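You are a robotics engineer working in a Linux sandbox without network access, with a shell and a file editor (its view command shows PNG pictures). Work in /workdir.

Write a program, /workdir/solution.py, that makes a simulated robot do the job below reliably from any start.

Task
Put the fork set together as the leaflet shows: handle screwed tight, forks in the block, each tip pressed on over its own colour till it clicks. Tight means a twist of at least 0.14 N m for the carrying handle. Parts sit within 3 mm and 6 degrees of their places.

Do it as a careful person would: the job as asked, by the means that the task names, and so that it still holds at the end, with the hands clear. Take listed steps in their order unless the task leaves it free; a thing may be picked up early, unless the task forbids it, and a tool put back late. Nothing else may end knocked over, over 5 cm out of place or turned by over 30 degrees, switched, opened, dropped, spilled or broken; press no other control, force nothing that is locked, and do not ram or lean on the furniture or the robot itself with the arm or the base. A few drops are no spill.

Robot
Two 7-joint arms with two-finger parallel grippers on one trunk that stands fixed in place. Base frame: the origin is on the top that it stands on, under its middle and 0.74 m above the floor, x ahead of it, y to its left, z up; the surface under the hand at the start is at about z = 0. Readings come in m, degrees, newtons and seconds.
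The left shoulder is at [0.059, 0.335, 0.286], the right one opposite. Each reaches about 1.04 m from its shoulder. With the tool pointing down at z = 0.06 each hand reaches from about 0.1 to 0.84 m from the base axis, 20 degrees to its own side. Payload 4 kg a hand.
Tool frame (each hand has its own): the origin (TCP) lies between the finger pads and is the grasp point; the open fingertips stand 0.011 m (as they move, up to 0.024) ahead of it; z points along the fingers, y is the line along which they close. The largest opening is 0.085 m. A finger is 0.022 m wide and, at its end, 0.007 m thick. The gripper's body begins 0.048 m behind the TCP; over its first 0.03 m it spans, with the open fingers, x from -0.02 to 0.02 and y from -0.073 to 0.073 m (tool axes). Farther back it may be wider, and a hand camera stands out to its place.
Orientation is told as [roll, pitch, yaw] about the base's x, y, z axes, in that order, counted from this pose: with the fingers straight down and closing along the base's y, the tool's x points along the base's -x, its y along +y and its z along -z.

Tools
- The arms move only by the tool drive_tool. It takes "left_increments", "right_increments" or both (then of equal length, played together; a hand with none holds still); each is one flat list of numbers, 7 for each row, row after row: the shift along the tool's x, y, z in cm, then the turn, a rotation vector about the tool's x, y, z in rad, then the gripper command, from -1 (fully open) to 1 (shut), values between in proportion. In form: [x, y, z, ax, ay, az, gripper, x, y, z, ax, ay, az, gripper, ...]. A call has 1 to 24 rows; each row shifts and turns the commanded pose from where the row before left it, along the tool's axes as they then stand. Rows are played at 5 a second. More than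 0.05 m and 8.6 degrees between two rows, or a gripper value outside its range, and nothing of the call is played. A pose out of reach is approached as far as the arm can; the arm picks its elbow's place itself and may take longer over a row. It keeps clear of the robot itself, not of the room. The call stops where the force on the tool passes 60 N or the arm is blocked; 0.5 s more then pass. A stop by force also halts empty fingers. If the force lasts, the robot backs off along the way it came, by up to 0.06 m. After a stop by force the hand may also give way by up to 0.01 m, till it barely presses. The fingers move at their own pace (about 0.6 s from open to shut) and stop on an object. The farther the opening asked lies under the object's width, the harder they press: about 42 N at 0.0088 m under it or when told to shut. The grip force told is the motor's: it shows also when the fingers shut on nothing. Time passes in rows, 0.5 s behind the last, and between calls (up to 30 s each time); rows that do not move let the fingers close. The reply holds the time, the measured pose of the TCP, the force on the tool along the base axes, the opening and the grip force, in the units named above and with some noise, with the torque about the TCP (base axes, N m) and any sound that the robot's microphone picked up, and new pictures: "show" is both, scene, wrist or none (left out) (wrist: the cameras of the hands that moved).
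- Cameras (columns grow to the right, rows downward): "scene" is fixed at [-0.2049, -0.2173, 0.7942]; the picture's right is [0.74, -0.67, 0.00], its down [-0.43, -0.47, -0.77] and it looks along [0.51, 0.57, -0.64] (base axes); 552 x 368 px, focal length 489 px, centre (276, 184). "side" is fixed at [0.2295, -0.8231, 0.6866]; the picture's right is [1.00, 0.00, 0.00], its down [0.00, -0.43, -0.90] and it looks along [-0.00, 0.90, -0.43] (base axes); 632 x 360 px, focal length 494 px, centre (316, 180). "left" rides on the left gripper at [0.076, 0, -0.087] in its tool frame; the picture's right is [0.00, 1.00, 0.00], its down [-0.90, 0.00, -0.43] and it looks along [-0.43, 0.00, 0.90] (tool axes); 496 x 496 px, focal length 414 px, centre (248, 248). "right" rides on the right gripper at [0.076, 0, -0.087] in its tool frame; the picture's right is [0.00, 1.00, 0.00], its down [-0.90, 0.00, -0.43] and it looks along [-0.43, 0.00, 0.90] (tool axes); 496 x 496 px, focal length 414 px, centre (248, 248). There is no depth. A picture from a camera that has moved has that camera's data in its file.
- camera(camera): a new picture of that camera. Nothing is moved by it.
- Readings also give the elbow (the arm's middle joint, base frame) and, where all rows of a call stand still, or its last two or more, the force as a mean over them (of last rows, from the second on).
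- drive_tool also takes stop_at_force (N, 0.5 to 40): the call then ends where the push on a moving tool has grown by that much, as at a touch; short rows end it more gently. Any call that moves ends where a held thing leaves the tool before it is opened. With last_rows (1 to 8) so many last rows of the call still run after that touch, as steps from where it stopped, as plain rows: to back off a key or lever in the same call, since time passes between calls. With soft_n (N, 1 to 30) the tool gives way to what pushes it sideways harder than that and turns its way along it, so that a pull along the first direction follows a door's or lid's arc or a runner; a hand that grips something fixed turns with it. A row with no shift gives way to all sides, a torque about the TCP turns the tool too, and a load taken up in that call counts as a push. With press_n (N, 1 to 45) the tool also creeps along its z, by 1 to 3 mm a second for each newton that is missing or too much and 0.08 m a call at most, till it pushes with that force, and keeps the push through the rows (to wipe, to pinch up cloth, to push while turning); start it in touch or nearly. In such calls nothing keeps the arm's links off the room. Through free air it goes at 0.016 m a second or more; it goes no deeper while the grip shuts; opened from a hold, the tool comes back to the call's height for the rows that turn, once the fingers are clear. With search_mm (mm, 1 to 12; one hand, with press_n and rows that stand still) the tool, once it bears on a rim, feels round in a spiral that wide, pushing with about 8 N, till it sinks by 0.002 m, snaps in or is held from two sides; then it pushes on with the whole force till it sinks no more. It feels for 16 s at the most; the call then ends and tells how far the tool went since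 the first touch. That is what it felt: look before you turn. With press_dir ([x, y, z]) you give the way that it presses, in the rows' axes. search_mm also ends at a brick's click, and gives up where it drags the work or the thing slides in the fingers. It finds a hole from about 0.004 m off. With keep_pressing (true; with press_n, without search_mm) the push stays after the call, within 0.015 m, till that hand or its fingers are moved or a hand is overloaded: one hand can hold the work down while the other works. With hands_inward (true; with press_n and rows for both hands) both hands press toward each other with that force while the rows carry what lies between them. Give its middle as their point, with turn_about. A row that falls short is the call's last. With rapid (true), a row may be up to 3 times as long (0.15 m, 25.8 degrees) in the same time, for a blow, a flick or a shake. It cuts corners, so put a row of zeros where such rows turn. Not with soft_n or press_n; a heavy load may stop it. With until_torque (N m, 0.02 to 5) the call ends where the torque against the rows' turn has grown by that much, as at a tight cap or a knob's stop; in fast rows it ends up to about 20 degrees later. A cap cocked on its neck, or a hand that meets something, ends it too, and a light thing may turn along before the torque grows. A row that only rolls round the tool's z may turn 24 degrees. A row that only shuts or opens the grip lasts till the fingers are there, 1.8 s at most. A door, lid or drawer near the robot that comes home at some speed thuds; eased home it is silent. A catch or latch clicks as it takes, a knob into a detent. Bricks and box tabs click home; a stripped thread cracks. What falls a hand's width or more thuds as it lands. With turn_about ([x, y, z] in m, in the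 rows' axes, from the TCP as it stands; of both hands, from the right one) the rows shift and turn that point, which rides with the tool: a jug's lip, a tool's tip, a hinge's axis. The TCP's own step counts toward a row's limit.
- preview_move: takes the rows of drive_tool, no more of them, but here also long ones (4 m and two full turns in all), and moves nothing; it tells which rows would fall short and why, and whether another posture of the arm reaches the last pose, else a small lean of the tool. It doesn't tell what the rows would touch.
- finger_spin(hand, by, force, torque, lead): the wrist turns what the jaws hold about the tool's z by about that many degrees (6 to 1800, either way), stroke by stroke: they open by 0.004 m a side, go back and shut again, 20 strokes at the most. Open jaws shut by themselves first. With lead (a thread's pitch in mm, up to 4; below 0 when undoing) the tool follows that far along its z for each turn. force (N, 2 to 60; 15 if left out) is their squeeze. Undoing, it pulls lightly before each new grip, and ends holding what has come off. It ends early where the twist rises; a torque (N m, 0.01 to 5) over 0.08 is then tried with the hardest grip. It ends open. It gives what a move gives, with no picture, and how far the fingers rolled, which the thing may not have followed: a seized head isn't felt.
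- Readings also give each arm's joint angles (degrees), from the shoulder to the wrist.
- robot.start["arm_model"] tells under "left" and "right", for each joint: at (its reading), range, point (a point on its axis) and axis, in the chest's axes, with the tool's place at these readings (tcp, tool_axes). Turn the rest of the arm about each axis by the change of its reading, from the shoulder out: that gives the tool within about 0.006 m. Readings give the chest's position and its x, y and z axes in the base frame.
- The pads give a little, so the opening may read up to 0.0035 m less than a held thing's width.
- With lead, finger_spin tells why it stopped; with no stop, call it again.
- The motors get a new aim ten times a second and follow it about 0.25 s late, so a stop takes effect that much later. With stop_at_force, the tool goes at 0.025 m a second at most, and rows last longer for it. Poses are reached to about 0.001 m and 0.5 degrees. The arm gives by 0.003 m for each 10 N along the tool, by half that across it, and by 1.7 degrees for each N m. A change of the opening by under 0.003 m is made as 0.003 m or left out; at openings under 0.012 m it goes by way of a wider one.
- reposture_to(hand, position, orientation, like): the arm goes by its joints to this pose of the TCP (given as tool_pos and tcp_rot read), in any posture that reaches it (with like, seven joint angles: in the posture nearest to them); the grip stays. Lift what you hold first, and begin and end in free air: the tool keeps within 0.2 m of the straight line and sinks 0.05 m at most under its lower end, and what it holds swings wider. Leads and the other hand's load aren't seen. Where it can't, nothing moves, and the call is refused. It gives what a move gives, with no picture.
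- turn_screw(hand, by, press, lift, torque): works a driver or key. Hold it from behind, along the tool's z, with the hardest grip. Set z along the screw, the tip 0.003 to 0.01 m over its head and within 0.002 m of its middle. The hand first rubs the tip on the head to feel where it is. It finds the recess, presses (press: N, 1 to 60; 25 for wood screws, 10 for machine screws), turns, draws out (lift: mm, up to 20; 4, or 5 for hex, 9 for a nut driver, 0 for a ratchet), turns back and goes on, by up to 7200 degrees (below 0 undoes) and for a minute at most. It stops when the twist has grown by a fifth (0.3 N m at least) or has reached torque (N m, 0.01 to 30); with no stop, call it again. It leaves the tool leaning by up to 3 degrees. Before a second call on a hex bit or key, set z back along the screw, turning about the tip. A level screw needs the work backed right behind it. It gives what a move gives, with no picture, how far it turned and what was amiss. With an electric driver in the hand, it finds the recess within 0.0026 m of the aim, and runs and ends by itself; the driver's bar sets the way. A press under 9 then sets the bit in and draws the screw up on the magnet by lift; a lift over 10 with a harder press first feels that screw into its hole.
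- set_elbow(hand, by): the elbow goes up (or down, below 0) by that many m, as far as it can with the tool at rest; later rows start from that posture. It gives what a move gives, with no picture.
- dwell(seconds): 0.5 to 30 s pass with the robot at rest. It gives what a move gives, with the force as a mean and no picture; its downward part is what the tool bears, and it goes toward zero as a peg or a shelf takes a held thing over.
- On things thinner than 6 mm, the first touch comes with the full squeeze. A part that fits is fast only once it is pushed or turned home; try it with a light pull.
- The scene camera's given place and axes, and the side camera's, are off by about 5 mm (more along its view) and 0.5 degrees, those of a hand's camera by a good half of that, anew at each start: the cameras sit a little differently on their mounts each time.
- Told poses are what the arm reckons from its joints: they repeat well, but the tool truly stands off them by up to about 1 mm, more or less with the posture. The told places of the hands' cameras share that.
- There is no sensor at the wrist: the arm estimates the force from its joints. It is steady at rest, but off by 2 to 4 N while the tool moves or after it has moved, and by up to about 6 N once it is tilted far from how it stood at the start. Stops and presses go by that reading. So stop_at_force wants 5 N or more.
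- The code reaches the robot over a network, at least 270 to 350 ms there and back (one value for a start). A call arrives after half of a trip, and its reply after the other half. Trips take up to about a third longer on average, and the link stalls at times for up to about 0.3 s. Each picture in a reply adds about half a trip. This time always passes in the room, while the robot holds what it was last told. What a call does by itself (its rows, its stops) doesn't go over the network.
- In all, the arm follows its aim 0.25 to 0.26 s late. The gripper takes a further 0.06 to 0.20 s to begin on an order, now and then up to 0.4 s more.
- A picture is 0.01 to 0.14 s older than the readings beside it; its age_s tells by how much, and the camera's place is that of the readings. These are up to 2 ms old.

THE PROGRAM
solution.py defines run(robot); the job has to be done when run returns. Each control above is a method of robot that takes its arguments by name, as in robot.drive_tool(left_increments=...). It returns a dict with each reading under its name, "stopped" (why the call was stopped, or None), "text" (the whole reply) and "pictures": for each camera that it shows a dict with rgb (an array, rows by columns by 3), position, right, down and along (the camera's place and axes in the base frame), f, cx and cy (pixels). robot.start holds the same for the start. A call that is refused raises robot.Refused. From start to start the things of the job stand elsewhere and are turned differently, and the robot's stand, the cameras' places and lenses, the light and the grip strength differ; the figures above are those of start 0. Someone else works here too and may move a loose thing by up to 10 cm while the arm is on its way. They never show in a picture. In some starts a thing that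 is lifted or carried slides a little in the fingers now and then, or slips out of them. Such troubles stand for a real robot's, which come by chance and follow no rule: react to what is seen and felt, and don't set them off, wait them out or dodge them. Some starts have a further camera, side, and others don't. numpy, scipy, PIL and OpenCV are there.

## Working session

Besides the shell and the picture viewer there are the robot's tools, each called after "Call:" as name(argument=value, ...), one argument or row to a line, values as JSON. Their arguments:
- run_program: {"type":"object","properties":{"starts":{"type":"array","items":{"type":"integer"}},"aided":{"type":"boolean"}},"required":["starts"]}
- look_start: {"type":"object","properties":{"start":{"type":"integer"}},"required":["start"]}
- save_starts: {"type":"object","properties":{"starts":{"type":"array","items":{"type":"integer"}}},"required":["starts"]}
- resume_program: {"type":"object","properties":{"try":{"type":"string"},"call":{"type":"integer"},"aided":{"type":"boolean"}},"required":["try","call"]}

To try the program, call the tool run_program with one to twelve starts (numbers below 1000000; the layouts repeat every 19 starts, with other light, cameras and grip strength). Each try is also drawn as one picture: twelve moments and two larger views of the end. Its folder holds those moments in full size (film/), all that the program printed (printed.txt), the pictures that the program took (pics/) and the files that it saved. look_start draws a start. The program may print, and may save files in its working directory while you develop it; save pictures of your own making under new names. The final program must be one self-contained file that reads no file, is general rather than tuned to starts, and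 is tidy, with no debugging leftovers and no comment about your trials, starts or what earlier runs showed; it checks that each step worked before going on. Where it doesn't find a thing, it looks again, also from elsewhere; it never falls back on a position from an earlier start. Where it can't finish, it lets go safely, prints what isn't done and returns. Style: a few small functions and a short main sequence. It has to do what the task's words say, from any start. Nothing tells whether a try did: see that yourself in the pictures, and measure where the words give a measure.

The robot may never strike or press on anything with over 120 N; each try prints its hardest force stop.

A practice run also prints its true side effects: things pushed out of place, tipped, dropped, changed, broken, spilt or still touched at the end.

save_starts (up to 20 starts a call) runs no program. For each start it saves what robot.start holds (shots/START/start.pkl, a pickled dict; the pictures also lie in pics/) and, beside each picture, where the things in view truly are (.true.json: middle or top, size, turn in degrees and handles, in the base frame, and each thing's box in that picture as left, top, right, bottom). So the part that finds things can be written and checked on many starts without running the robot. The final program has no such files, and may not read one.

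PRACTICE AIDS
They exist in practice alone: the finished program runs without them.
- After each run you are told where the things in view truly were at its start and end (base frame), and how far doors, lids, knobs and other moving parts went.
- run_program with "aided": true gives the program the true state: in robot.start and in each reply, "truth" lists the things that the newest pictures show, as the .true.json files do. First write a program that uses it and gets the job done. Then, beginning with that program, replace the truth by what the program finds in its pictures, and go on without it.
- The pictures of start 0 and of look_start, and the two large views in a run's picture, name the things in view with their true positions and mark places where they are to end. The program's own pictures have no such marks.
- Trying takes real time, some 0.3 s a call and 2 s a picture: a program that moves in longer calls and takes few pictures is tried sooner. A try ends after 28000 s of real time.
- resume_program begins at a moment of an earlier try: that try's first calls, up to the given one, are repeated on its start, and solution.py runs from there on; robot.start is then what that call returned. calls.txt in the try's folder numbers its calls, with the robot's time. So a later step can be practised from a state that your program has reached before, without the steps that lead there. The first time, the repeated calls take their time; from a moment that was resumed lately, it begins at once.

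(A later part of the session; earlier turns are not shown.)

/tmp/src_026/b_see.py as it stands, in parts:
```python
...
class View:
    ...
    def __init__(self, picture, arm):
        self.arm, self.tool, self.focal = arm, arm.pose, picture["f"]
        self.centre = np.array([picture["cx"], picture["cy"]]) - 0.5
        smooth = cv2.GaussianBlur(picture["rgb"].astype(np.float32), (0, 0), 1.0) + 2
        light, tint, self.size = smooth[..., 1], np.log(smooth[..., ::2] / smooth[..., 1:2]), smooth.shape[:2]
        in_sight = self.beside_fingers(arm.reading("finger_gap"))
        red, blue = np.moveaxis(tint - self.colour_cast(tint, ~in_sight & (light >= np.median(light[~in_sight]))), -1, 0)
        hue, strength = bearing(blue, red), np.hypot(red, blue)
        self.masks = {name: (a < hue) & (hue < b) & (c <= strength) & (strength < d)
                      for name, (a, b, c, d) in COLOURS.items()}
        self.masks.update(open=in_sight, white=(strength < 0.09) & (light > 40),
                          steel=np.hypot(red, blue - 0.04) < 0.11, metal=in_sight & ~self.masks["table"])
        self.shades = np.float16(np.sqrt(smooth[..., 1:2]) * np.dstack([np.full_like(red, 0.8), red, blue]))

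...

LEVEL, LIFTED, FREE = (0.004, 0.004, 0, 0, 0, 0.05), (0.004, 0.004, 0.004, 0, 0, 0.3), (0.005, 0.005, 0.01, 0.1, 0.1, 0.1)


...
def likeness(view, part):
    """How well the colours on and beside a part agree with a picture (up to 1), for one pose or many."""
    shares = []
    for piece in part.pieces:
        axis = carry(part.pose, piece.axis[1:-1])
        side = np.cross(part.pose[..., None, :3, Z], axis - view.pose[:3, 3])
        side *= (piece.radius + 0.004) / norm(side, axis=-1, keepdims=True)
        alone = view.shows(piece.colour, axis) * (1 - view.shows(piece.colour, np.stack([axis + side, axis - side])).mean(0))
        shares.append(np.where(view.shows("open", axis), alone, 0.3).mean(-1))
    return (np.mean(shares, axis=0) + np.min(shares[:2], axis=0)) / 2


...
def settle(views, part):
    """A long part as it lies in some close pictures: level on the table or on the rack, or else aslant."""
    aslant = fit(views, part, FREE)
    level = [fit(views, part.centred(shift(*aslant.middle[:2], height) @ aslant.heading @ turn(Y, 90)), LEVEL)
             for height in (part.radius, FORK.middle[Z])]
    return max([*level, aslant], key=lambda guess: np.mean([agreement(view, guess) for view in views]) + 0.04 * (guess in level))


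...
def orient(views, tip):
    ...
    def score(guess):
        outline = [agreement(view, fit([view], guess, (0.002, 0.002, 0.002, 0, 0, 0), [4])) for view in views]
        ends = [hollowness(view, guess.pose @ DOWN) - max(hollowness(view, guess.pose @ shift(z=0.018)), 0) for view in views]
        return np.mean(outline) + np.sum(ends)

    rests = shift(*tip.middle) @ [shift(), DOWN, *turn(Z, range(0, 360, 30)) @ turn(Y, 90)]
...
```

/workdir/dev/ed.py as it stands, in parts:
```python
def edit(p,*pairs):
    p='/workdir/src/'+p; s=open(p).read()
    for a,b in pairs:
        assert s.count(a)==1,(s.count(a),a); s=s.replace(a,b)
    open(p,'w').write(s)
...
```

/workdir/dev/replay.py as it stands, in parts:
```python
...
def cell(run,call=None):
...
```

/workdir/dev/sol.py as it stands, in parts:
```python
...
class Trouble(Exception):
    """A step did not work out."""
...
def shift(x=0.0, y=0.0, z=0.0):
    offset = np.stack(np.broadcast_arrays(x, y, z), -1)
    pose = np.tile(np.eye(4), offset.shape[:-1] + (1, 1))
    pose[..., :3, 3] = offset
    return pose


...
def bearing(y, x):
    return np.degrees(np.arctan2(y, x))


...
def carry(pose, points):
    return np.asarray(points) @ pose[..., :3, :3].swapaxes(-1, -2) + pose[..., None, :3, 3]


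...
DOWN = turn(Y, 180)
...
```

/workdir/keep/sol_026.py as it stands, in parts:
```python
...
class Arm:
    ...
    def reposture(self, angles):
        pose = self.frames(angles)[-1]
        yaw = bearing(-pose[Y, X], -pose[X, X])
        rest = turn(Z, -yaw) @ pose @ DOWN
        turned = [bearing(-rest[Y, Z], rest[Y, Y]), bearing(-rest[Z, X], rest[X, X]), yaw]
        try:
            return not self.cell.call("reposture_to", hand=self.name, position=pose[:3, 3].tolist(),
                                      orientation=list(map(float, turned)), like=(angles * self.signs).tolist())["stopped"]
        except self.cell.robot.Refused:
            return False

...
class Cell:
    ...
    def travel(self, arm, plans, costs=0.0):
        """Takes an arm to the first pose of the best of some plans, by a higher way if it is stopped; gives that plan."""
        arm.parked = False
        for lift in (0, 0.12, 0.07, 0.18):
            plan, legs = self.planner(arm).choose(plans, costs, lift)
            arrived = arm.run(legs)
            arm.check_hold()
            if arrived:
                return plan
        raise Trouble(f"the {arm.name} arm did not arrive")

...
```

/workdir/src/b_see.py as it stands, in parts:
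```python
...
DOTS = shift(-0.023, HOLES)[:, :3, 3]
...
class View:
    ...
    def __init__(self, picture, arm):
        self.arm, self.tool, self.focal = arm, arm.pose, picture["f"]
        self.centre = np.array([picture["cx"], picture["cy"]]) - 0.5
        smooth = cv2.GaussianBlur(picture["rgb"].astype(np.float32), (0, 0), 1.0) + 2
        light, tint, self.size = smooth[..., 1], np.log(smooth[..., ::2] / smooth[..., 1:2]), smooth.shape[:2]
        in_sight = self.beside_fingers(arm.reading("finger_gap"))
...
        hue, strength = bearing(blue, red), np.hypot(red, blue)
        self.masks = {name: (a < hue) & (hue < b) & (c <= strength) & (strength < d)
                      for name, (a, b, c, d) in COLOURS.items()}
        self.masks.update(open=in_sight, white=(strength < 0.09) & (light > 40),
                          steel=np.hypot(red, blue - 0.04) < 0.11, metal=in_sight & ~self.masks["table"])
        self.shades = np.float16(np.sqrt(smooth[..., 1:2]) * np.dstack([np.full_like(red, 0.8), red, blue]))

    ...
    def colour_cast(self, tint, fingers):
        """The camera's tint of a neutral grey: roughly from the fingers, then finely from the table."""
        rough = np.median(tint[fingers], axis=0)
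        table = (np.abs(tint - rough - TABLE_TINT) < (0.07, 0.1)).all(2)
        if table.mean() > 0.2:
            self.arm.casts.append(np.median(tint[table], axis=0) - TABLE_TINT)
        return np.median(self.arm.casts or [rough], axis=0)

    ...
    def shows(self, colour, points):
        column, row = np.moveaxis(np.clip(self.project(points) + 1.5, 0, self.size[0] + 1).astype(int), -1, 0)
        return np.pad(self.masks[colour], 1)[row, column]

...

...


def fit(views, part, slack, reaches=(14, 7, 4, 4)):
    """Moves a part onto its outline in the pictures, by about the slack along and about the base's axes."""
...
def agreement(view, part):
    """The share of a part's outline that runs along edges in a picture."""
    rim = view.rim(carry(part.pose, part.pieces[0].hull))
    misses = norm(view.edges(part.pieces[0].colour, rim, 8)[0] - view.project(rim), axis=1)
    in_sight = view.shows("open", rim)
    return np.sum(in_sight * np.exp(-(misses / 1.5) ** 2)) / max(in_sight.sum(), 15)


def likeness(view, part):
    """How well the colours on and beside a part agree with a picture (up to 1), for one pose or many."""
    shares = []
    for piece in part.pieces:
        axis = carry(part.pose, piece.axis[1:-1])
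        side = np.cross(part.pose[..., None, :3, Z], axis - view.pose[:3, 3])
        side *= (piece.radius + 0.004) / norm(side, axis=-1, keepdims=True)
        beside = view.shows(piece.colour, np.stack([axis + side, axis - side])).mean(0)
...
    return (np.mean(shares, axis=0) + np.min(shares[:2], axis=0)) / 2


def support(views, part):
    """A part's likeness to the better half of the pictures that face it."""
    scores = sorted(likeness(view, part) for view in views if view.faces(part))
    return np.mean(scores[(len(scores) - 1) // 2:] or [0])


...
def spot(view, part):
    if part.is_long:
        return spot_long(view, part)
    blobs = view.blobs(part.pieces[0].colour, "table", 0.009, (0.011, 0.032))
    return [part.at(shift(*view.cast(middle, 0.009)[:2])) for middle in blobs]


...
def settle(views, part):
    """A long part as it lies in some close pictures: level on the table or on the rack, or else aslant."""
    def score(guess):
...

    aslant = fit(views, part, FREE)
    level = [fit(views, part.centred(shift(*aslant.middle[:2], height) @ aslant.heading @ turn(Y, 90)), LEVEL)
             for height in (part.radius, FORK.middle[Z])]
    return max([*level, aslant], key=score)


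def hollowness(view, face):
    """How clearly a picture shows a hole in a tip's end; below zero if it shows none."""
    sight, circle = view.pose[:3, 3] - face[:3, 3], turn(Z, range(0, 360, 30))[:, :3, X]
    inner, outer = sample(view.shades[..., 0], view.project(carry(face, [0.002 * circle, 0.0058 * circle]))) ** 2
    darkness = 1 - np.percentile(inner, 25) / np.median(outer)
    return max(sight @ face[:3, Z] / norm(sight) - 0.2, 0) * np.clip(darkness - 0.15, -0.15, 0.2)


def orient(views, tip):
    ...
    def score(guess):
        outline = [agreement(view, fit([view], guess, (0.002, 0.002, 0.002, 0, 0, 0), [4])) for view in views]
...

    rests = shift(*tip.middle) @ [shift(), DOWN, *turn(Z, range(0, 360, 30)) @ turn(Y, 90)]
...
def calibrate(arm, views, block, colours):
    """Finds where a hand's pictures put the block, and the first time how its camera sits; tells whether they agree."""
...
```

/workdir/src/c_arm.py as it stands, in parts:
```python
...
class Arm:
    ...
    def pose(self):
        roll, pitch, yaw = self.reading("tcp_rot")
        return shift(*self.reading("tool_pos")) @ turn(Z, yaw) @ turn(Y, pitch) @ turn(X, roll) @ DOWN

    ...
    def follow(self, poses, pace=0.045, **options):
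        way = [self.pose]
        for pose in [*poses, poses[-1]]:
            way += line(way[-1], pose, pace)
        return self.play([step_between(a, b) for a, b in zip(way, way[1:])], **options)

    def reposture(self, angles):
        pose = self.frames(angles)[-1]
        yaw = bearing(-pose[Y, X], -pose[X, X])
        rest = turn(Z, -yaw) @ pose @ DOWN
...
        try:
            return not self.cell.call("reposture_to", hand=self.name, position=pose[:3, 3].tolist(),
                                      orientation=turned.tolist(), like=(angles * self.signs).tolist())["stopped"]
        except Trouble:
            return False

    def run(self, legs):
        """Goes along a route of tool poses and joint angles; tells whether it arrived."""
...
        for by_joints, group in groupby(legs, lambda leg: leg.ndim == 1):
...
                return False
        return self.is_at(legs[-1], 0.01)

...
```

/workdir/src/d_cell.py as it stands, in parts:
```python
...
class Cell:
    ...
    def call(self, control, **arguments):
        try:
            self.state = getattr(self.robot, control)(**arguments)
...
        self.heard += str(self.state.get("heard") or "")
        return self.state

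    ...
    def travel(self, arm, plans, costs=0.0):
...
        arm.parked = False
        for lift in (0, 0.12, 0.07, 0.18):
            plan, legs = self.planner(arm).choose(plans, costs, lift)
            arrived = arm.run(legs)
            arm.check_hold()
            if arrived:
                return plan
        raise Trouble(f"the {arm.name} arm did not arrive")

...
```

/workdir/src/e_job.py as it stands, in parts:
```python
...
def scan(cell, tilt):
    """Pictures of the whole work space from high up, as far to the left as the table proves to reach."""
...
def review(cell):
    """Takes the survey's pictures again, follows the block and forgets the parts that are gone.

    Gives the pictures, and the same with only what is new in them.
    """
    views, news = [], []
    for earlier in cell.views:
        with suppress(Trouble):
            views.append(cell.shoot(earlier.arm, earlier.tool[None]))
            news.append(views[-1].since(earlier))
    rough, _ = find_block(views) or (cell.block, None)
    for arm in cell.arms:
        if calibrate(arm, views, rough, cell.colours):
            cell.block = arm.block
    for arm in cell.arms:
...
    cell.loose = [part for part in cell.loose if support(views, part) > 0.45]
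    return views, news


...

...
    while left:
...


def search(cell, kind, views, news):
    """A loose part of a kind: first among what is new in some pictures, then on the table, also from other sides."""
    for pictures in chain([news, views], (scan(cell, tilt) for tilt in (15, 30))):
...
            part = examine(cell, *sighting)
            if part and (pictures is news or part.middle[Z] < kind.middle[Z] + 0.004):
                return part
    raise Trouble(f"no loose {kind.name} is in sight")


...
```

View /workdir/view/a.jpg

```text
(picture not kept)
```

```bash
cd /workdir; python - <<'E'
import sys; sys.path[:0]=['dev']
from ed import *
edit('b_see.py',
('''        red, blue = np.moveaxis(tint - self.colour_cast(tint, ~in_sight & (light >= np.median(light[~in_sight]))), -1, 0)
''','''        fingers = ~in_sight & (light >= np.median(light[~in_sight]))
        red, blue = np.moveaxis(tint - self.colour_cast(tint, fingers), -1, 0)
'''),
('''LEVEL, LIFTED, FREE = (0.004, 0.004, 0, 0, 0, 0.05), (0.004, 0.004, 0.004, 0, 0, 0.3), (0.005, 0.005, 0.01, 0.1, 0.1, 0.1)
''','''# Slacks for a fit.
LEVEL = (0.004, 0.004, 0, 0, 0, 0.05)
LIFTED = (0.004, 0.004, 0.004, 0, 0, 0.3)
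FREE = (0.005, 0.005, 0.01, 0.1, 0.1, 0.1)
'''),
('''        alone = view.shows(piece.colour, axis) * (1 - view.shows(piece.colour, np.stack([axis + side, axis - side])).mean(0))
        shares.append(np.where(view.shows("open", axis), alone, 0.3).mean(-1))
''','''        beside = view.shows(piece.colour, np.stack([axis + side, axis - side])).mean(0)
        shares.append(np.where(view.shows("open", axis), view.shows(piece.colour, axis) * (1 - beside), 0.3).mean(-1))
'''),
('''    aslant = fit(views, part, FREE)
''','''    def score(guess):
        return np.mean([agreement(view, guess) for view in views]) - 0.04 * (guess is aslant)

    aslant = fit(views, part, FREE)
'''),
('''key=lambda guess: np.mean([agreement(view, guess) for view in views]) + 0.04 * (guess in level))''','key=score)'),
('''        ends = [hollowness(view, guess.pose @ DOWN) - max(hollowness(view, guess.pose @ shift(z=0.018)), 0) for view in views]
        return np.mean(outline) + np.sum(ends)
''','''        mouth, crown = guess.pose @ DOWN, guess.pose @ shift(z=tip.top)
        return np.mean(outline) + sum(hollowness(view, mouth) - max(hollowness(view, crown), 0) for view in views)
'''))
edit('c_arm.py',
('''        turned = [bearing(-rest[Y, Z], rest[Y, Y]), bearing(-rest[Z, X], rest[X, X]), yaw]
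        try:
            return not self.cell.call("reposture_to", hand=self.name, position=pose[:3, 3].tolist(),
                                      orientation=list(map(float, turned)), like=(angles * self.signs).tolist())["stopped"]
        except self.cell.robot.Refused:
''','''        turned = np.array([bearing(-rest[Y, Z], rest[Y, Y]), bearing(-rest[Z, X], rest[X, X]), yaw])
        try:
            return not self.cell.call("reposture_to", hand=self.name, position=pose[:3, 3].tolist(),
                                      orientation=turned.tolist(), like=(angles * self.signs).tolist())["stopped"]
        except Trouble:
'''),
('''        for by_joints, group in groupby(legs, lambda leg: leg.ndim == 1):
            if not (all(map(self.reposture, group)) if by_joints else self.follow(list(group), 0.02 if self.held else 0.045)):
''','''        pace = 0.02 if self.held else 0.045
        for by_joints, group in groupby(legs, lambda leg: leg.ndim == 1):
            if not (all(map(self.reposture, group)) if by_joints else self.follow(list(group), pace)):
'''))
edit('d_cell.py',
('''"""Takes an arm to the first pose of the best of some plans, by a higher way if it is stopped; gives that plan."""''',
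 '''"""Takes an arm to the first pose of the best plan, by a higher way if it is stopped; gives that plan."""'''),
('''        self.state = getattr(self.robot, control)(**arguments)
''','''        try:
            self.state = getattr(self.robot, control)(**arguments)
        except self.robot.Refused as refusal:
            raise Trouble(f"{control} was refused") from refusal
'''))
edit('e_job.py',
('''    for arm in cell.arms:
        if calibrate(arm, views, rough, cell.colours):
            cell.block = arm.block
    cell.loose''','''    for arm in [arm for arm in cell.arms if calibrate(arm, views, rough, cell.colours)]:
        cell.block = arm.block
    for arm in cell.arms:
        if np.abs(carry(arm.block, DOTS) - carry(cell.block, DOTS)).max() > 0.004:
            arm.block = cell.block
    cell.loose'''),
('''    for pictures in chain([news, views], (scan(cell, tilt) for tilt in (15, 30))):
        sightings = [(view, part) for view in pictures for part in spot(view, kind)]
        for sighting in sorted(sightings, key=lambda sighting: -support(pictures, sighting[1]))[:3]:
''','''    for pictures in chain([news, views], (scan(cell, tilt) for tilt in (15, 30))):
        for sighting in islice(sightings(pictures, kind), 3):
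'''),
('''def search(cell''','''def sightings(views, kind):
    """What looks like a part of a kind, with the picture that shows it: the likeliest first, and each place once."""
    left = [(view, part) for view in views for part in spot(view, kind)]
    while left:
        view, part = max(left, key=lambda sighting: support(views, sighting[1]))
        yield view, part
        left = [sighting for sighting in left if norm(sighting[1].middle - part.middle) > 0.01]


def search(cell'''))
edit('e_job.py',('''    for arm in [arm for arm in cell.arms if calibrate(arm, views, rough, cell.colours)]:
        cell.block = arm.block
''','''    for arm in cell.arms:
        if calibrate(arm, views, rough, cell.colours):
            cell.block = arm.block
'''))
E
dev/build.sh; awk 'length>120{print FILENAME": "FNR": "$0}' src/*.py; python -m pyflakes dev/sol.py 2>&1 | head; timeout 300 python dev/dry.py 3 | tail -3
```

```text
python3.13: No module named pyflakes
Nothing is done: the block is not in sight.
cpu 5 MB 296 calls 133 pics 36
```

Call:
run_program(
  starts=[202,203,204,205,206,207,208,225,227,244,246,221],
)

```text
start 202: the program ran to its end; ended at 1758 s after 681 calls; force stops 0; side effects: none; picture: runs/027_start202/film.png
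truly, at the start (base frame, m): dipping fork middle [0.261, 0.372, 0.03], turned -71.0 degrees; dipping fork middle [0.274, 0.334, 0.03], turned -71.0 degrees; dipping fork middle [0.287, 0.295, 0.03], turned -71.0 degrees; dipping fork middle [0.301, 0.256, 0.03], turned -71.0 degrees; dipping fork middle [0.314, 0.217, 0.03], turned -71.0 degrees; dipping fork middle [0.327, 0.179, 0.03], turned -71.0 degrees; carrying handle middle [0.269, -0.077, 0.016], turned -121.0 degrees; red fork tip middle [0.549, -0.244, 0.009], turned -17.0 degrees; yellow fork tip middle [0.529, -0.117, 0.009], turned -167.0 degrees; green fork tip middle [0.254, 0.057, 0.009], turned -167.0 degrees; blue fork tip middle [0.158, -0.159, 0.009], turned -149.0 degrees; white fork tip middle [0.199, 0.027, 0.009], turned 15.0 degrees; purple fork tip middle [0.219, -0.191, 0.009], turned -53.0 degrees; fork block middle [0.4, -0.065, 0.081], turned -90.0 degrees; notched rest middle [0.312, 0.282, 0.016], turned -71.0 degrees; leaflet middle [0.624, 0.15, 0.133], turned -92.0 degrees
truly, at the end (base frame, m): dipping fork middle [0.406, -0.196, 0.133], turned -120.0 degrees; dipping fork middle [0.406, -0.159, 0.133], turned -98.0 degrees; dipping fork middle [0.406, -0.12, 0.133], turned -73.0 degrees; dipping fork middle [0.406, 0.066, 0.133], turned 157.0 degrees; dipping fork middle [0.406, 0.028, 0.133], turned 167.0 degrees; dipping fork middle [0.406, -0.01, 0.133], turned 160.0 degrees; carrying handle middle [0.406, -0.065, 0.205], turned 64.0 degrees; red fork tip middle [0.406, 0.066, 0.244], turned 21.0 degrees; yellow fork tip middle [0.406, 0.028, 0.244], turned -168.0 degrees; green fork tip middle [0.406, -0.01, 0.244], turned 147.0 degrees; blue fork tip middle [0.406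, -0.12, 0.244], turned -119.0 degrees; white fork tip middle [0.406, -0.158, 0.244], turned 145.0 degrees; purple fork tip middle [0.406, -0.196, 0.244], turned -104.0 degrees; lemongrass chunk middle [0.301, -0.528, 0.019], turned -80.0 degrees; lime chunk middle [0.361, -0.528, 0.021], turned -82.0 degrees; mushroom cap middle [0.301, -0.468, 0.02], turned -78.0 degrees

start 203: the program ran to its end; ended at 987 s after 331 calls; force stops 0; side effects: none; picture: runs/027_start203/film.png
truly, at the start (base frame, m): dipping fork middle [0.333, 0.353, 0.03], turned -88.0 degrees; dipping fork middle [0.335, 0.312, 0.03], turned -88.0 degrees; dipping fork middle [0.336, 0.271, 0.03], turned -88.0 degrees; dipping fork middle [0.338, 0.23, 0.03], turned -88.0 degrees; dipping fork middle [0.339, 0.189, 0.03], turned -88.0 degrees; dipping fork middle [0.341, 0.148, 0.03], turned -88.0 degrees; carrying handle middle [0.341, -0.287, 0.016], turned 176.0 degrees; red fork tip middle [0.165, -0.101, 0.009], turned -132.0 degrees; yellow fork tip middle [0.495, 0.114, 0.009], turned 16.0 degrees; green fork tip middle [0.275, -0.211, 0.009], turned 124.0 degrees; blue fork tip middle [0.288, -0.037, 0.009], turned -142.0 degrees; white fork tip middle [0.207, -0.015, 0.009], turned 19.0 degrees; purple fork tip middle [0.219, -0.113, 0.009], turned 111.0 degrees; leaflet middle [0.631, 0.191, 0.133], turned -89.0 degrees; fork block middle [0.4, -0.065, 0.081], turned -90.0 degrees; notched rest middle [0.356, 0.251, 0.016], turned -88.0 degrees
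truly, at the end (base frame, m): dipping fork middle [0.406, -0.196, 0.133], turned -115.0 degrees; dipping fork middle [0.406, -0.158, 0.133], turned -102.0 degrees; dipping fork middle [0.406, -0.12, 0.133], turned -87.0 degrees; dipping fork middle [0.406, 0.065, 0.133], turned 137.0 degrees; dipping fork middle [0.406, 0.028, 0.133], turned 160.0 degrees; dipping fork middle [0.406, -0.01, 0.133], turned -132.0 degrees; carrying handle middle [0.406, -0.065, 0.205], turned 62.0 degrees; red fork tip middle [0.406, 0.065, 0.244], turned -94.0 degrees; yellow fork tip middle [0.406, 0.028, 0.244], turned -1.0 degrees; green fork tip middle [0.406, -0.01, 0.244], turned 147.0 degrees; blue fork tip middle [0.406, -0.12, 0.244], turned -130.0 degrees; white fork tip middle [0.406, -0.158, 0.244], turned 138.0 degrees; purple fork tip middle [0.406, -0.196, 0.244], turned -136.0 degrees; lemongrass chunk middle [0.301, -0.528, 0.019], turned -80.0 degrees; lime chunk middle [0.361, -0.528, 0.021], turned -82.0 degrees; mushroom cap middle [0.301, -0.468, 0.02], turned -78.0 degrees

start 204: the program ran to its end; ended at 1400 s after 508 calls; force stops 0; side effects: none; picture: runs/027_start204/film.png
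truly, at the start (base frame, m): dipping fork middle [0.36, 0.668, 0.03], turned -91.0 degrees; dipping fork middle [0.359, 0.627, 0.03], turned -91.0 degrees; dipping fork middle [0.359, 0.586, 0.03], turned -91.0 degrees; dipping fork middle [0.358, 0.545, 0.03], turned -91.0 degrees; dipping fork middle [0.358, 0.504, 0.03], turned -91.0 degrees; dipping fork middle [0.357, 0.463, 0.03], turned -91.0 degrees; carrying handle middle [0.216, 0.133, 0.016], turned 92.0 degrees; red fork tip middle [0.254, 0.32, 0.009], turned 176.0 degrees; yellow fork tip middle [0.207, 0.28, 0.009], turned -120.0 degrees; green fork tip middle [0.271, 0.25, 0.009], turned -36.0 degrees; blue fork tip middle [0.228, 0.025, 0.009], turned 32.0 degrees; white fork tip middle [0.165, 0.419, 0.009], turned 159.0 degrees; purple fork tip middle [0.268, 0.062, 0.009], turned -75.0 degrees; fork block middle [0.35, 0.235, 0.081], turned -90.0 degrees; small shallot middle [0.371, -0.108, 0.02], turned -115.0 degrees; leaflet middle [0.585, 0.52, 0.133], turned -90.0 degrees
truly, at the end (base frame, m): dipping fork middle [0.356, 0.104, 0.133], turned -64.0 degrees; dipping fork middle [0.356, 0.142, 0.133], turned -35.0 degrees; dipping fork middle [0.356, 0.18, 0.133], turned -34.0 degrees; dipping fork middle [0.357, 0.366, 0.133], turned -136.0 degrees; dipping fork middle [0.357, 0.328, 0.133], turned -150.0 degrees; dipping fork middle [0.357, 0.29, 0.133], turned -159.0 degrees; carrying handle middle [0.356, 0.235, 0.205], turned -43.0 degrees; red fork tip middle [0.357, 0.366, 0.244], turned -173.0 degrees; yellow fork tip middle [0.357, 0.328, 0.244], turned 180.0 degrees; green fork tip middle [0.357, 0.29, 0.244], turned -46.0 degrees; blue fork tip middle [0.356, 0.18,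 0.244], turned 73.0 degrees; white fork tip middle [0.356, 0.142, 0.244], turned 127.0 degrees; purple fork tip middle [0.356, 0.104, 0.244], turned -85.0 degrees; yellow infuser basket middle [0.328, -0.645, 0.028], turned -90.0 degrees; green infuser basket middle [0.236, -0.645, 0.028], turned -90.0 degrees; marble holder middle [0.311, -0.44, 0.015], turned -90.0 degrees

start 205: the program ran to its end; ended at 1266 s after 490 calls; force stops 0; side effects: none; picture: runs/027_start205/film.png
truly, at the start (base frame, m): dipping fork middle [0.376, 0.756, 0.03], turned -96.0 degrees; dipping fork middle [0.372, 0.715, 0.03], turned -96.0 degrees; dipping fork middle [0.368, 0.674, 0.03], turned -96.0 degrees; dipping fork middle [0.363, 0.633, 0.03], turned -96.0 degrees; dipping fork middle [0.359, 0.592, 0.03], turned -96.0 degrees; dipping fork middle [0.355, 0.552, 0.03], turned -96.0 degrees; carrying handle middle [0.512, 0.083, 0.016], turned -29.0 degrees; red fork tip middle [0.274, 0.12, 0.009], turned 169.0 degrees; yellow fork tip middle [0.308, 0.252, 0.009], turned -7.0 degrees; green fork tip middle [0.242, 0.45, 0.009], turned 142.0 degrees; blue fork tip middle [0.319, 0.309, 0.009], turned 3.0 degrees; white fork tip middle [0.266, 0.398, 0.009], turned 87.0 degrees; purple fork tip middle [0.216, 0.516, 0.009], turned 48.0 degrees; small peeled clove middle [0.361, -0.008, 0.02], turned -93.0 degrees; small shallot middle [0.421, -0.008, 0.02], turned -115.0 degrees; spring onion chunk middle [0.301, -0.008, 0.02], turned -69.0 degrees
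truly, at the end (base frame, m): dipping fork middle [0.406, 0.204, 0.133], turned -37.0 degrees; dipping fork middle [0.406, 0.242, 0.133], turned -37.0 degrees; dipping fork middle [0.407, 0.28, 0.133], turned -40.0 degrees; dipping fork middle [0.406, 0.466, 0.133], turned -147.0 degrees; dipping fork middle [0.406, 0.429, 0.133], turned -144.0 degrees; dipping fork middle [0.406, 0.391, 0.133], turned -139.0 degrees; carrying handle middle [0.406, 0.335, 0.205], turned -141.0 degrees; red fork tip middle [0.406, 0.466, 0.244], turned 177.0 degrees; yellow fork tip middle [0.406, 0.429, 0.244], turned -31.0 degrees; green fork tip middle [0.406, 0.391, 0.244], turned -177.0 degrees; blue fork tip middle [0.407, 0.28, 0.244], turned 2.0 degrees; white fork tip middle [0.406, 0.242, 0.244], turned 66.0 degrees; purple fork tip middle [0.406, 0.204, 0.244], turned 59.0 degrees; green infuser basket middle [0.286, -0.545, 0.028], turned -90.0 degrees; yellow infuser basket middle [0.378, -0.545, 0.028], turned -90.0 degrees; fork block middle [0.4, 0.335, 0.081], turned -90.0 degrees

start 206: the program ran to its end; ended at 1070 s after 359 calls; force stops 0; side effects: none; picture: runs/027_start206/film.png
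truly, at the start (base frame, m): dipping fork middle [0.279, 0.391, 0.03], turned -84.0 degrees; dipping fork middle [0.284, 0.35, 0.03], turned -84.0 degrees; dipping fork middle [0.288, 0.31, 0.03], turned -84.0 degrees; dipping fork middle [0.293, 0.269, 0.03], turned -84.0 degrees; dipping fork middle [0.297, 0.228, 0.03], turned -84.0 degrees; dipping fork middle [0.302, 0.187, 0.03], turned -84.0 degrees; carrying handle middle [0.197, -0.245, 0.016], turned 86.0 degrees; red fork tip middle [0.425, -0.043, 0.009], turned -121.0 degrees; yellow fork tip middle [0.088, 0.064, 0.009], turned 160.0 degrees; green fork tip middle [0.221, -0.118, 0.009], turned -16.0 degrees; blue fork tip middle [0.188, 0.089, 0.009], turned -136.0 degrees; white fork tip middle [0.381, -0.347, 0.009], turned -81.0 degrees; purple fork tip middle [0.083, -0.063, 0.009], turned 42.0 degrees; fork block middle [0.3, -0.065, 0.081], turned -90.0 degrees; leaflet middle [0.535, 0.22, 0.133], turned -90.0 degrees; notched rest middle [0.31, 0.291, 0.016], turned -84.0 degrees
truly, at the end (base frame, m): dipping fork middle [0.306, -0.196, 0.133], turned -33.0 degrees; dipping fork middle [0.307, -0.158, 0.133], turned -20.0 degrees; dipping fork middle [0.307, -0.12, 0.133], turned 10.0 degrees; dipping fork middle [0.306, 0.066, 0.133], turned 133.0 degrees; dipping fork middle [0.306, 0.028, 0.133], turned 135.0 degrees; dipping fork middle [0.306, -0.01, 0.133], turned 140.0 degrees; carrying handle middle [0.306, -0.065, 0.205], turned 68.0 degrees; red fork tip middle [0.306, 0.066, 0.244], turned -111.0 degrees; yellow fork tip middle [0.306, 0.028, 0.245], turned 159.0 degrees; green fork tip middle [0.306, -0.01, 0.244], turned 14.0 degrees; blue fork tip middle [0.307, -0.12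, 0.244], turned -175.0 degrees; white fork tip middle [0.307, -0.158, 0.244], turned -34.0 degrees; purple fork tip middle [0.306, -0.196, 0.244], turned -179.0 degrees; leaflet middle [0.535, 0.22, 0.133], turned -90.0 degrees; red cherry pepper middle [0.321, -0.528, 0.021], turned -67.0 degrees; lime chunk middle [0.261, -0.528, 0.021], turned -82.0 degrees

start 207: the program ran to its end; ended at 994 s after 348 calls; force stops 0; side effects: none; picture: runs/027_start207/film.png
truly, at the start (base frame, m): dipping fork middle [0.297, 0.392, 0.03], turned -84.0 degrees; dipping fork middle [0.302, 0.351, 0.03], turned -84.0 degrees; dipping fork middle [0.306, 0.311, 0.03], turned -84.0 degrees; dipping fork middle [0.311, 0.27, 0.03], turned -84.0 degrees; dipping fork middle [0.315, 0.229, 0.03], turned -84.0 degrees; dipping fork middle [0.32, 0.188, 0.03], turned -84.0 degrees; carrying handle middle [0.13, -0.128, 0.016], turned 142.0 degrees; red fork tip middle [0.262, -0.216, 0.009], turned -78.0 degrees; yellow fork tip middle [0.285, -0.079, 0.009], turned -103.0 degrees; green fork tip middle [0.302, -0.201, 0.009], turned 145.0 degrees; blue fork tip middle [0.281, -0.138, 0.009], turned -111.0 degrees; white fork tip middle [0.225, 0.107, 0.009], turned 172.0 degrees; purple fork tip middle [0.265, 0.047, 0.009], turned 32.0 degrees; fork block middle [0.4, -0.065, 0.081], turned -90.0 degrees; notched rest middle [0.328, 0.292, 0.016], turned -84.0 degrees; leaflet middle [0.608, 0.204, 0.133], turned -91.0 degrees
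truly, at the end (base frame, m): dipping fork middle [0.406, -0.196, 0.133], turned -144.0 degrees; dipping fork middle [0.406, -0.158, 0.133], turned -110.0 degrees; dipping fork middle [0.406, -0.12, 0.133], turned -94.0 degrees; dipping fork middle [0.406, 0.066, 0.133], turned 141.0 degrees; dipping fork middle [0.406, 0.028, 0.133], turned 154.0 degrees; dipping fork middle [0.406, -0.01, 0.133], turned -134.0 degrees; carrying handle middle [0.406, -0.065, 0.205], turned -157.0 degrees; red fork tip middle [0.406, 0.066, 0.244], turned -45.0 degrees; yellow fork tip middle [0.406, 0.028, 0.244], turned -80.0 degrees; green fork tip middle [0.406, -0.01, 0.244], turned 155.0 degrees; blue fork tip middle [0.406, -0.12, 0.244], turned -91.0 degrees; white fork tip middle [0.406, -0.158, 0.244], turned 141.0 degrees; purple fork tip middle [0.406, -0.196, 0.244], turned 13.0 degrees; lemongrass chunk middle [0.301, -0.528, 0.019], turned -80.0 degrees; lime chunk middle [0.361, -0.528, 0.021], turned -82.0 degrees; mushroom cap middle [0.301, -0.468, 0.02], turned -78.0 degrees

start 208: the program ran to its end; ended at 1306 s after 507 calls; force stops 0; side effects: none; picture: runs/027_start208/film.png
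truly, at the start (base frame, m): dipping fork middle [0.278, 0.665, 0.03], turned -82.0 degrees; dipping fork middle [0.284, 0.625, 0.03], turned -82.0 degrees; dipping fork middle [0.29, 0.584, 0.03], turned -82.0 degrees; dipping fork middle [0.296, 0.544, 0.03], turned -82.0 degrees; dipping fork middle [0.302, 0.503, 0.03], turned -82.0 degrees; dipping fork middle [0.307, 0.463, 0.03], turned -82.0 degrees; carrying handle middle [0.158, 0.188, 0.016], turned -71.0 degrees; red fork tip middle [0.188, 0.011, 0.009], turned 92.0 degrees; yellow fork tip middle [0.035, 0.228, 0.009], turned 66.0 degrees; green fork tip middle [0.177, 0.346, 0.009], turned 144.0 degrees; blue fork tip middle [0.08, 0.157, 0.009], turned 12.0 degrees; white fork tip middle [0.126, 0.082, 0.009], turned -7.0 degrees; purple fork tip middle [0.168, 0.52, 0.009], turned -72.0 degrees; leaflet middle [0.534, 0.469, 0.133], turned -90.0 degrees; bouillon cube middle [0.381, -0.108, 0.02], turned -108.0 degrees; small shallot middle [0.321, -0.108, 0.02], turned -115.0 degrees
truly, at the end (base frame, m): dipping fork middle [0.306, 0.104, 0.133], turned -72.0 degrees; dipping fork middle [0.306, 0.142, 0.133], turned -65.0 degrees; dipping fork middle [0.306, 0.18, 0.133], turned -32.0 degrees; dipping fork middle [0.307, 0.366, 0.133], turned -147.0 degrees; dipping fork middle [0.307, 0.328, 0.133], turned -166.0 degrees; dipping fork middle [0.307, 0.29, 0.133], turned -167.0 degrees; carrying handle middle [0.306, 0.235, 0.205], turned -59.0 degrees; red fork tip middle [0.307, 0.366, 0.244], turned 157.0 degrees; yellow fork tip middle [0.307, 0.328, 0.244], turned 26.0 degrees; green fork tip middle [0.306, 0.29, 0.245], turned 123.0 degrees; blue fork tip middle [0.306, 0.18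, 0.244], turned -19.0 degrees; white fork tip middle [0.306, 0.142, 0.244], turned -28.0 degrees; purple fork tip middle [0.306, 0.104, 0.244], turned -60.0 degrees; yellow infuser basket middle [0.278, -0.645, 0.028], turned -90.0 degrees; notched rest middle [0.312, 0.567, 0.016], turned -82.0 degrees; red infuser basket middle [0.37, -0.645, 0.028], turned -90.0 degrees

start 225: the program ran to its end; ended at 1046 s after 367 calls; force stops 0; side effects: none; picture: runs/027_start225/film.png
truly, at the start (base frame, m): dipping fork middle [0.279, 0.391, 0.03], turned -84.0 degrees; dipping fork middle [0.284, 0.35, 0.03], turned -84.0 degrees; dipping fork middle [0.288, 0.31, 0.03], turned -84.0 degrees; dipping fork middle [0.293, 0.269, 0.03], turned -84.0 degrees; dipping fork middle [0.297, 0.228, 0.03], turned -84.0 degrees; dipping fork middle [0.302, 0.187, 0.03], turned -84.0 degrees; carrying handle middle [0.197, -0.245, 0.016], turned 86.0 degrees; red fork tip middle [0.425, -0.043, 0.009], turned -121.0 degrees; yellow fork tip middle [0.088, 0.064, 0.009], turned 160.0 degrees; green fork tip middle [0.221, -0.118, 0.009], turned -16.0 degrees; blue fork tip middle [0.188, 0.089, 0.009], turned -136.0 degrees; white fork tip middle [0.381, -0.347, 0.009], turned -81.0 degrees; purple fork tip middle [0.083, -0.063, 0.009], turned 42.0 degrees; fork block middle [0.3, -0.065, 0.081], turned -90.0 degrees; leaflet middle [0.535, 0.22, 0.133], turned -90.0 degrees; notched rest middle [0.31, 0.291, 0.016], turned -84.0 degrees
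truly, at the end (base frame, m): dipping fork middle [0.306, -0.196, 0.133], turned -39.0 degrees; dipping fork middle [0.307, -0.158, 0.133], turned -20.0 degrees; dipping fork middle [0.307, -0.12, 0.133], turned 10.0 degrees; dipping fork middle [0.306, 0.066, 0.133], turned 132.0 degrees; dipping fork middle [0.306, 0.029, 0.133], turned 134.0 degrees; dipping fork middle [0.306, -0.01, 0.133], turned 139.0 degrees; carrying handle middle [0.306, -0.065, 0.205], turned 66.0 degrees; red fork tip middle [0.306, 0.066, 0.244], turned -112.0 degrees; yellow fork tip middle [0.306, 0.029, 0.244], turned 129.0 degrees; green fork tip middle [0.306, -0.01, 0.244], turned 3.0 degrees; blue fork tip middle [0.307, -0.12, 0.244], turned -165.0 degrees; white fork tip middle [0.307, -0.158, 0.244], turned -25.0 degrees; purple fork tip middle [0.306, -0.196, 0.244], turned -178.0 degrees; leaflet middle [0.535, 0.22, 0.133], turned -90.0 degrees; lime chunk middle [0.261, -0.528, 0.021], turned -82.0 degrees; red cherry pepper middle [0.321, -0.528, 0.021], turned -67.0 degrees

start 227: the program ran to its end; ended at 1089 s after 380 calls; force stops 0; side effects: none; picture: runs/027_start227/film.png
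truly, at the start (base frame, m): dipping fork middle [0.278, 0.666, 0.03], turned -82.0 degrees; dipping fork middle [0.284, 0.625, 0.03], turned -82.0 degrees; dipping fork middle [0.29, 0.584, 0.03], turned -82.0 degrees; dipping fork middle [0.296, 0.544, 0.03], turned -82.0 degrees; dipping fork middle [0.301, 0.503, 0.03], turned -82.0 degrees; dipping fork middle [0.307, 0.463, 0.03], turned -82.0 degrees; carrying handle middle [0.158, 0.188, 0.016], turned -71.0 degrees; red fork tip middle [0.188, 0.011, 0.009], turned 92.0 degrees; yellow fork tip middle [0.035, 0.228, 0.009], turned 66.0 degrees; green fork tip middle [0.177, 0.346, 0.009], turned 144.0 degrees; blue fork tip middle [0.08, 0.157, 0.009], turned 12.0 degrees; white fork tip middle [0.126, 0.082, 0.009], turned -7.0 degrees; purple fork tip middle [0.167, 0.52, 0.009], turned -72.0 degrees; leaflet middle [0.534, 0.469, 0.133], turned -90.0 degrees; fork block middle [0.3, 0.235, 0.081], turned -90.0 degrees; bouillon cube middle [0.381, -0.108, 0.02], turned -108.0 degrees
truly, at the end (base frame, m): dipping fork middle [0.306, 0.104, 0.133], turned -62.0 degrees; dipping fork middle [0.306, 0.142, 0.133], turned -43.0 degrees; dipping fork middle [0.306, 0.18, 0.133], turned -33.0 degrees; dipping fork middle [0.307, 0.366, 0.133], turned -134.0 degrees; dipping fork middle [0.307, 0.328, 0.133], turned -154.0 degrees; dipping fork middle [0.306, 0.29, 0.133], turned -168.0 degrees; carrying handle middle [0.306, 0.235, 0.205], turned -57.0 degrees; red fork tip middle [0.307, 0.366, 0.244], turned 153.0 degrees; yellow fork tip middle [0.307, 0.328, 0.244], turned 24.0 degrees; green fork tip middle [0.306, 0.29, 0.244], turned 125.0 degrees; blue fork tip middle [0.306, 0.18, 0.244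], turned -19.0 degrees; white fork tip middle [0.306, 0.142, 0.244], turned -37.0 degrees; purple fork tip middle [0.306, 0.104, 0.244], turned -62.0 degrees; yellow infuser basket middle [0.278, -0.645, 0.028], turned -90.0 degrees; notched rest middle [0.312, 0.566, 0.016], turned -82.0 degrees; red infuser basket middle [0.37, -0.645, 0.028], turned -90.0 degrees

start 244: the program ran to its end; ended at 1056 s after 360 calls; force stops 0; side effects: none; picture: runs/027_start244/film.png
truly, at the start (base frame, m): dipping fork middle [0.279, 0.391, 0.03], turned -84.0 degrees; dipping fork middle [0.283, 0.35, 0.03], turned -84.0 degrees; dipping fork middle [0.288, 0.31, 0.03], turned -84.0 degrees; dipping fork middle [0.292, 0.269, 0.03], turned -84.0 degrees; dipping fork middle [0.297, 0.228, 0.03], turned -84.0 degrees; dipping fork middle [0.302, 0.187, 0.03], turned -84.0 degrees; carrying handle middle [0.197, -0.245, 0.016], turned 86.0 degrees; red fork tip middle [0.425, -0.043, 0.009], turned -121.0 degrees; yellow fork tip middle [0.088, 0.064, 0.009], turned 160.0 degrees; green fork tip middle [0.221, -0.118, 0.009], turned -16.0 degrees; blue fork tip middle [0.188, 0.089, 0.009], turned -136.0 degrees; white fork tip middle [0.381, -0.347, 0.009], turned -81.0 degrees; purple fork tip middle [0.083, -0.063, 0.009], turned 42.0 degrees; fork block middle [0.3, -0.065, 0.081], turned -90.0 degrees; leaflet middle [0.535, 0.22, 0.133], turned -90.0 degrees; notched rest middle [0.31, 0.292, 0.016], turned -84.0 degrees
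truly, at the end (base frame, m): dipping fork middle [0.306, -0.196, 0.133], turned -33.0 degrees; dipping fork middle [0.307, -0.158, 0.133], turned -23.0 degrees; dipping fork middle [0.307, -0.119, 0.133], turned 2.0 degrees; dipping fork middle [0.306, 0.067, 0.133], turned 126.0 degrees; dipping fork middle [0.306, 0.028, 0.133], turned 134.0 degrees; dipping fork middle [0.306, -0.01, 0.133], turned 138.0 degrees; carrying handle middle [0.306, -0.065, 0.205], turned 68.0 degrees; red fork tip middle [0.306, 0.067, 0.244], turned -113.0 degrees; yellow fork tip middle [0.306, 0.028, 0.245], turned 67.0 degrees; green fork tip middle [0.306, -0.01, 0.244], turned 5.0 degrees; blue fork tip middle [0.307, -0.119, 0.244], turned -175.0 degrees; white fork tip middle [0.307, -0.158, 0.244], turned -23.0 degrees; purple fork tip middle [0.306, -0.196, 0.244], turned 179.0 degrees; leaflet middle [0.535, 0.22, 0.133], turned -90.0 degrees; lime chunk middle [0.261, -0.528, 0.021], turned -82.0 degrees; red cherry pepper middle [0.321, -0.528, 0.021], turned -67.0 degrees

start 246: the program ran to its end; ended at 1591 s after 604 calls; force stops 0; side effects: none; picture: runs/027_start246/film.png
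truly, at the start (base frame, m): dipping fork middle [0.278, 0.665, 0.03], turned -82.0 degrees; dipping fork middle [0.284, 0.625, 0.03], turned -82.0 degrees; dipping fork middle [0.29, 0.584, 0.03], turned -82.0 degrees; dipping fork middle [0.296, 0.544, 0.03], turned -82.0 degrees; dipping fork middle [0.302, 0.503, 0.03], turned -82.0 degrees; dipping fork middle [0.307, 0.463, 0.03], turned -82.0 degrees; carrying handle middle [0.158, 0.188, 0.016], turned -71.0 degrees; red fork tip middle [0.188, 0.011, 0.009], turned 92.0 degrees; yellow fork tip middle [0.035, 0.228, 0.009], turned 66.0 degrees; green fork tip middle [0.177, 0.346, 0.009], turned 144.0 degrees; blue fork tip middle [0.08, 0.157, 0.009], turned 12.0 degrees; white fork tip middle [0.126, 0.082, 0.009], turned -7.0 degrees; purple fork tip middle [0.168, 0.52, 0.009], turned -72.0 degrees; leaflet middle [0.534, 0.469, 0.133], turned -90.0 degrees; fork block middle [0.3, 0.235, 0.081], turned -90.0 degrees; bouillon cube middle [0.381, -0.108, 0.02], turned -108.0 degrees
truly, at the end (base frame, m): dipping fork middle [0.306, 0.104, 0.133], turned -64.0 degrees; dipping fork middle [0.306, 0.142, 0.133], turned -43.0 degrees; dipping fork middle [0.306, 0.18, 0.133], turned -33.0 degrees; dipping fork middle [0.306, 0.367, 0.133], turned -133.0 degrees; dipping fork middle [0.307, 0.328, 0.133], turned -170.0 degrees; dipping fork middle [0.307, 0.29, 0.133], turned -169.0 degrees; carrying handle middle [0.306, 0.235, 0.205], turned -55.0 degrees; red fork tip middle [0.306, 0.367, 0.244], turned 167.0 degrees; yellow fork tip middle [0.307, 0.328, 0.244], turned 45.0 degrees; green fork tip middle [0.307, 0.29, 0.244], turned 124.0 degrees; blue fork tip middle [0.306, 0.18, 0.244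], turned -19.0 degrees; white fork tip middle [0.306, 0.142, 0.244], turned -37.0 degrees; purple fork tip middle [0.306, 0.104, 0.244], turned -61.0 degrees; yellow infuser basket middle [0.278, -0.645, 0.028], turned -90.0 degrees; notched rest middle [0.312, 0.567, 0.016], turned -82.0 degrees; red infuser basket middle [0.37, -0.645, 0.028], turned -90.0 degrees

start 221: the program ran to its end; ended at 1016 s after 360 calls; force stops 0; side effects: none; picture: runs/027_start221/film.png
truly, at the start (base frame, m): dipping fork middle [0.261, 0.372, 0.03], turned -71.0 degrees; dipping fork middle [0.274, 0.334, 0.03], turned -71.0 degrees; dipping fork middle [0.287, 0.295, 0.03], turned -71.0 degrees; dipping fork middle [0.301, 0.256, 0.03], turned -71.0 degrees; dipping fork middle [0.314, 0.217, 0.03], turned -71.0 degrees; dipping fork middle [0.327, 0.179, 0.03], turned -71.0 degrees; carrying handle middle [0.269, -0.077, 0.016], turned -121.0 degrees; red fork tip middle [0.549, -0.244, 0.009], turned -17.0 degrees; yellow fork tip middle [0.529, -0.117, 0.009], turned -167.0 degrees; green fork tip middle [0.254, 0.057, 0.009], turned -167.0 degrees; blue fork tip middle [0.158, -0.159, 0.009], turned -149.0 degrees; white fork tip middle [0.199, 0.027, 0.009], turned 15.0 degrees; purple fork tip middle [0.219, -0.191, 0.009], turned -53.0 degrees; fork block middle [0.4, -0.065, 0.081], turned -90.0 degrees; notched rest middle [0.312, 0.282, 0.016], turned -71.0 degrees; leaflet middle [0.624, 0.15, 0.133], turned -92.0 degrees
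truly, at the end (base frame, m): dipping fork middle [0.406, -0.196, 0.133], turned -141.0 degrees; dipping fork middle [0.407, -0.158, 0.133], turned -108.0 degrees; dipping fork middle [0.406, -0.12, 0.133], turned -87.0 degrees; dipping fork middle [0.406, 0.066, 0.133], turned 143.0 degrees; dipping fork middle [0.406, 0.028, 0.133], turned 154.0 degrees; dipping fork middle [0.406, -0.01, 0.133], turned 150.0 degrees; carrying handle middle [0.406, -0.065, 0.205], turned 63.0 degrees; red fork tip middle [0.406, 0.066, 0.244], turned 22.0 degrees; yellow fork tip middle [0.406, 0.028, 0.244], turned -166.0 degrees; green fork tip middle [0.406, -0.01, 0.244], turned 143.0 degrees; blue fork tip middle [0.406, -0.12, 0.244], turned -117.0 degrees; white fork tip middle [0.407, -0.158, 0.244], turned 144.0 degrees; purple fork tip middle [0.406, -0.196, 0.244], turned -105.0 degrees; lemongrass chunk middle [0.301, -0.528, 0.019], turned -80.0 degrees; lime chunk middle [0.361, -0.528, 0.021], turned -82.0 degrees; mushroom cap middle [0.301, -0.468, 0.02], turned -78.0 degrees
```

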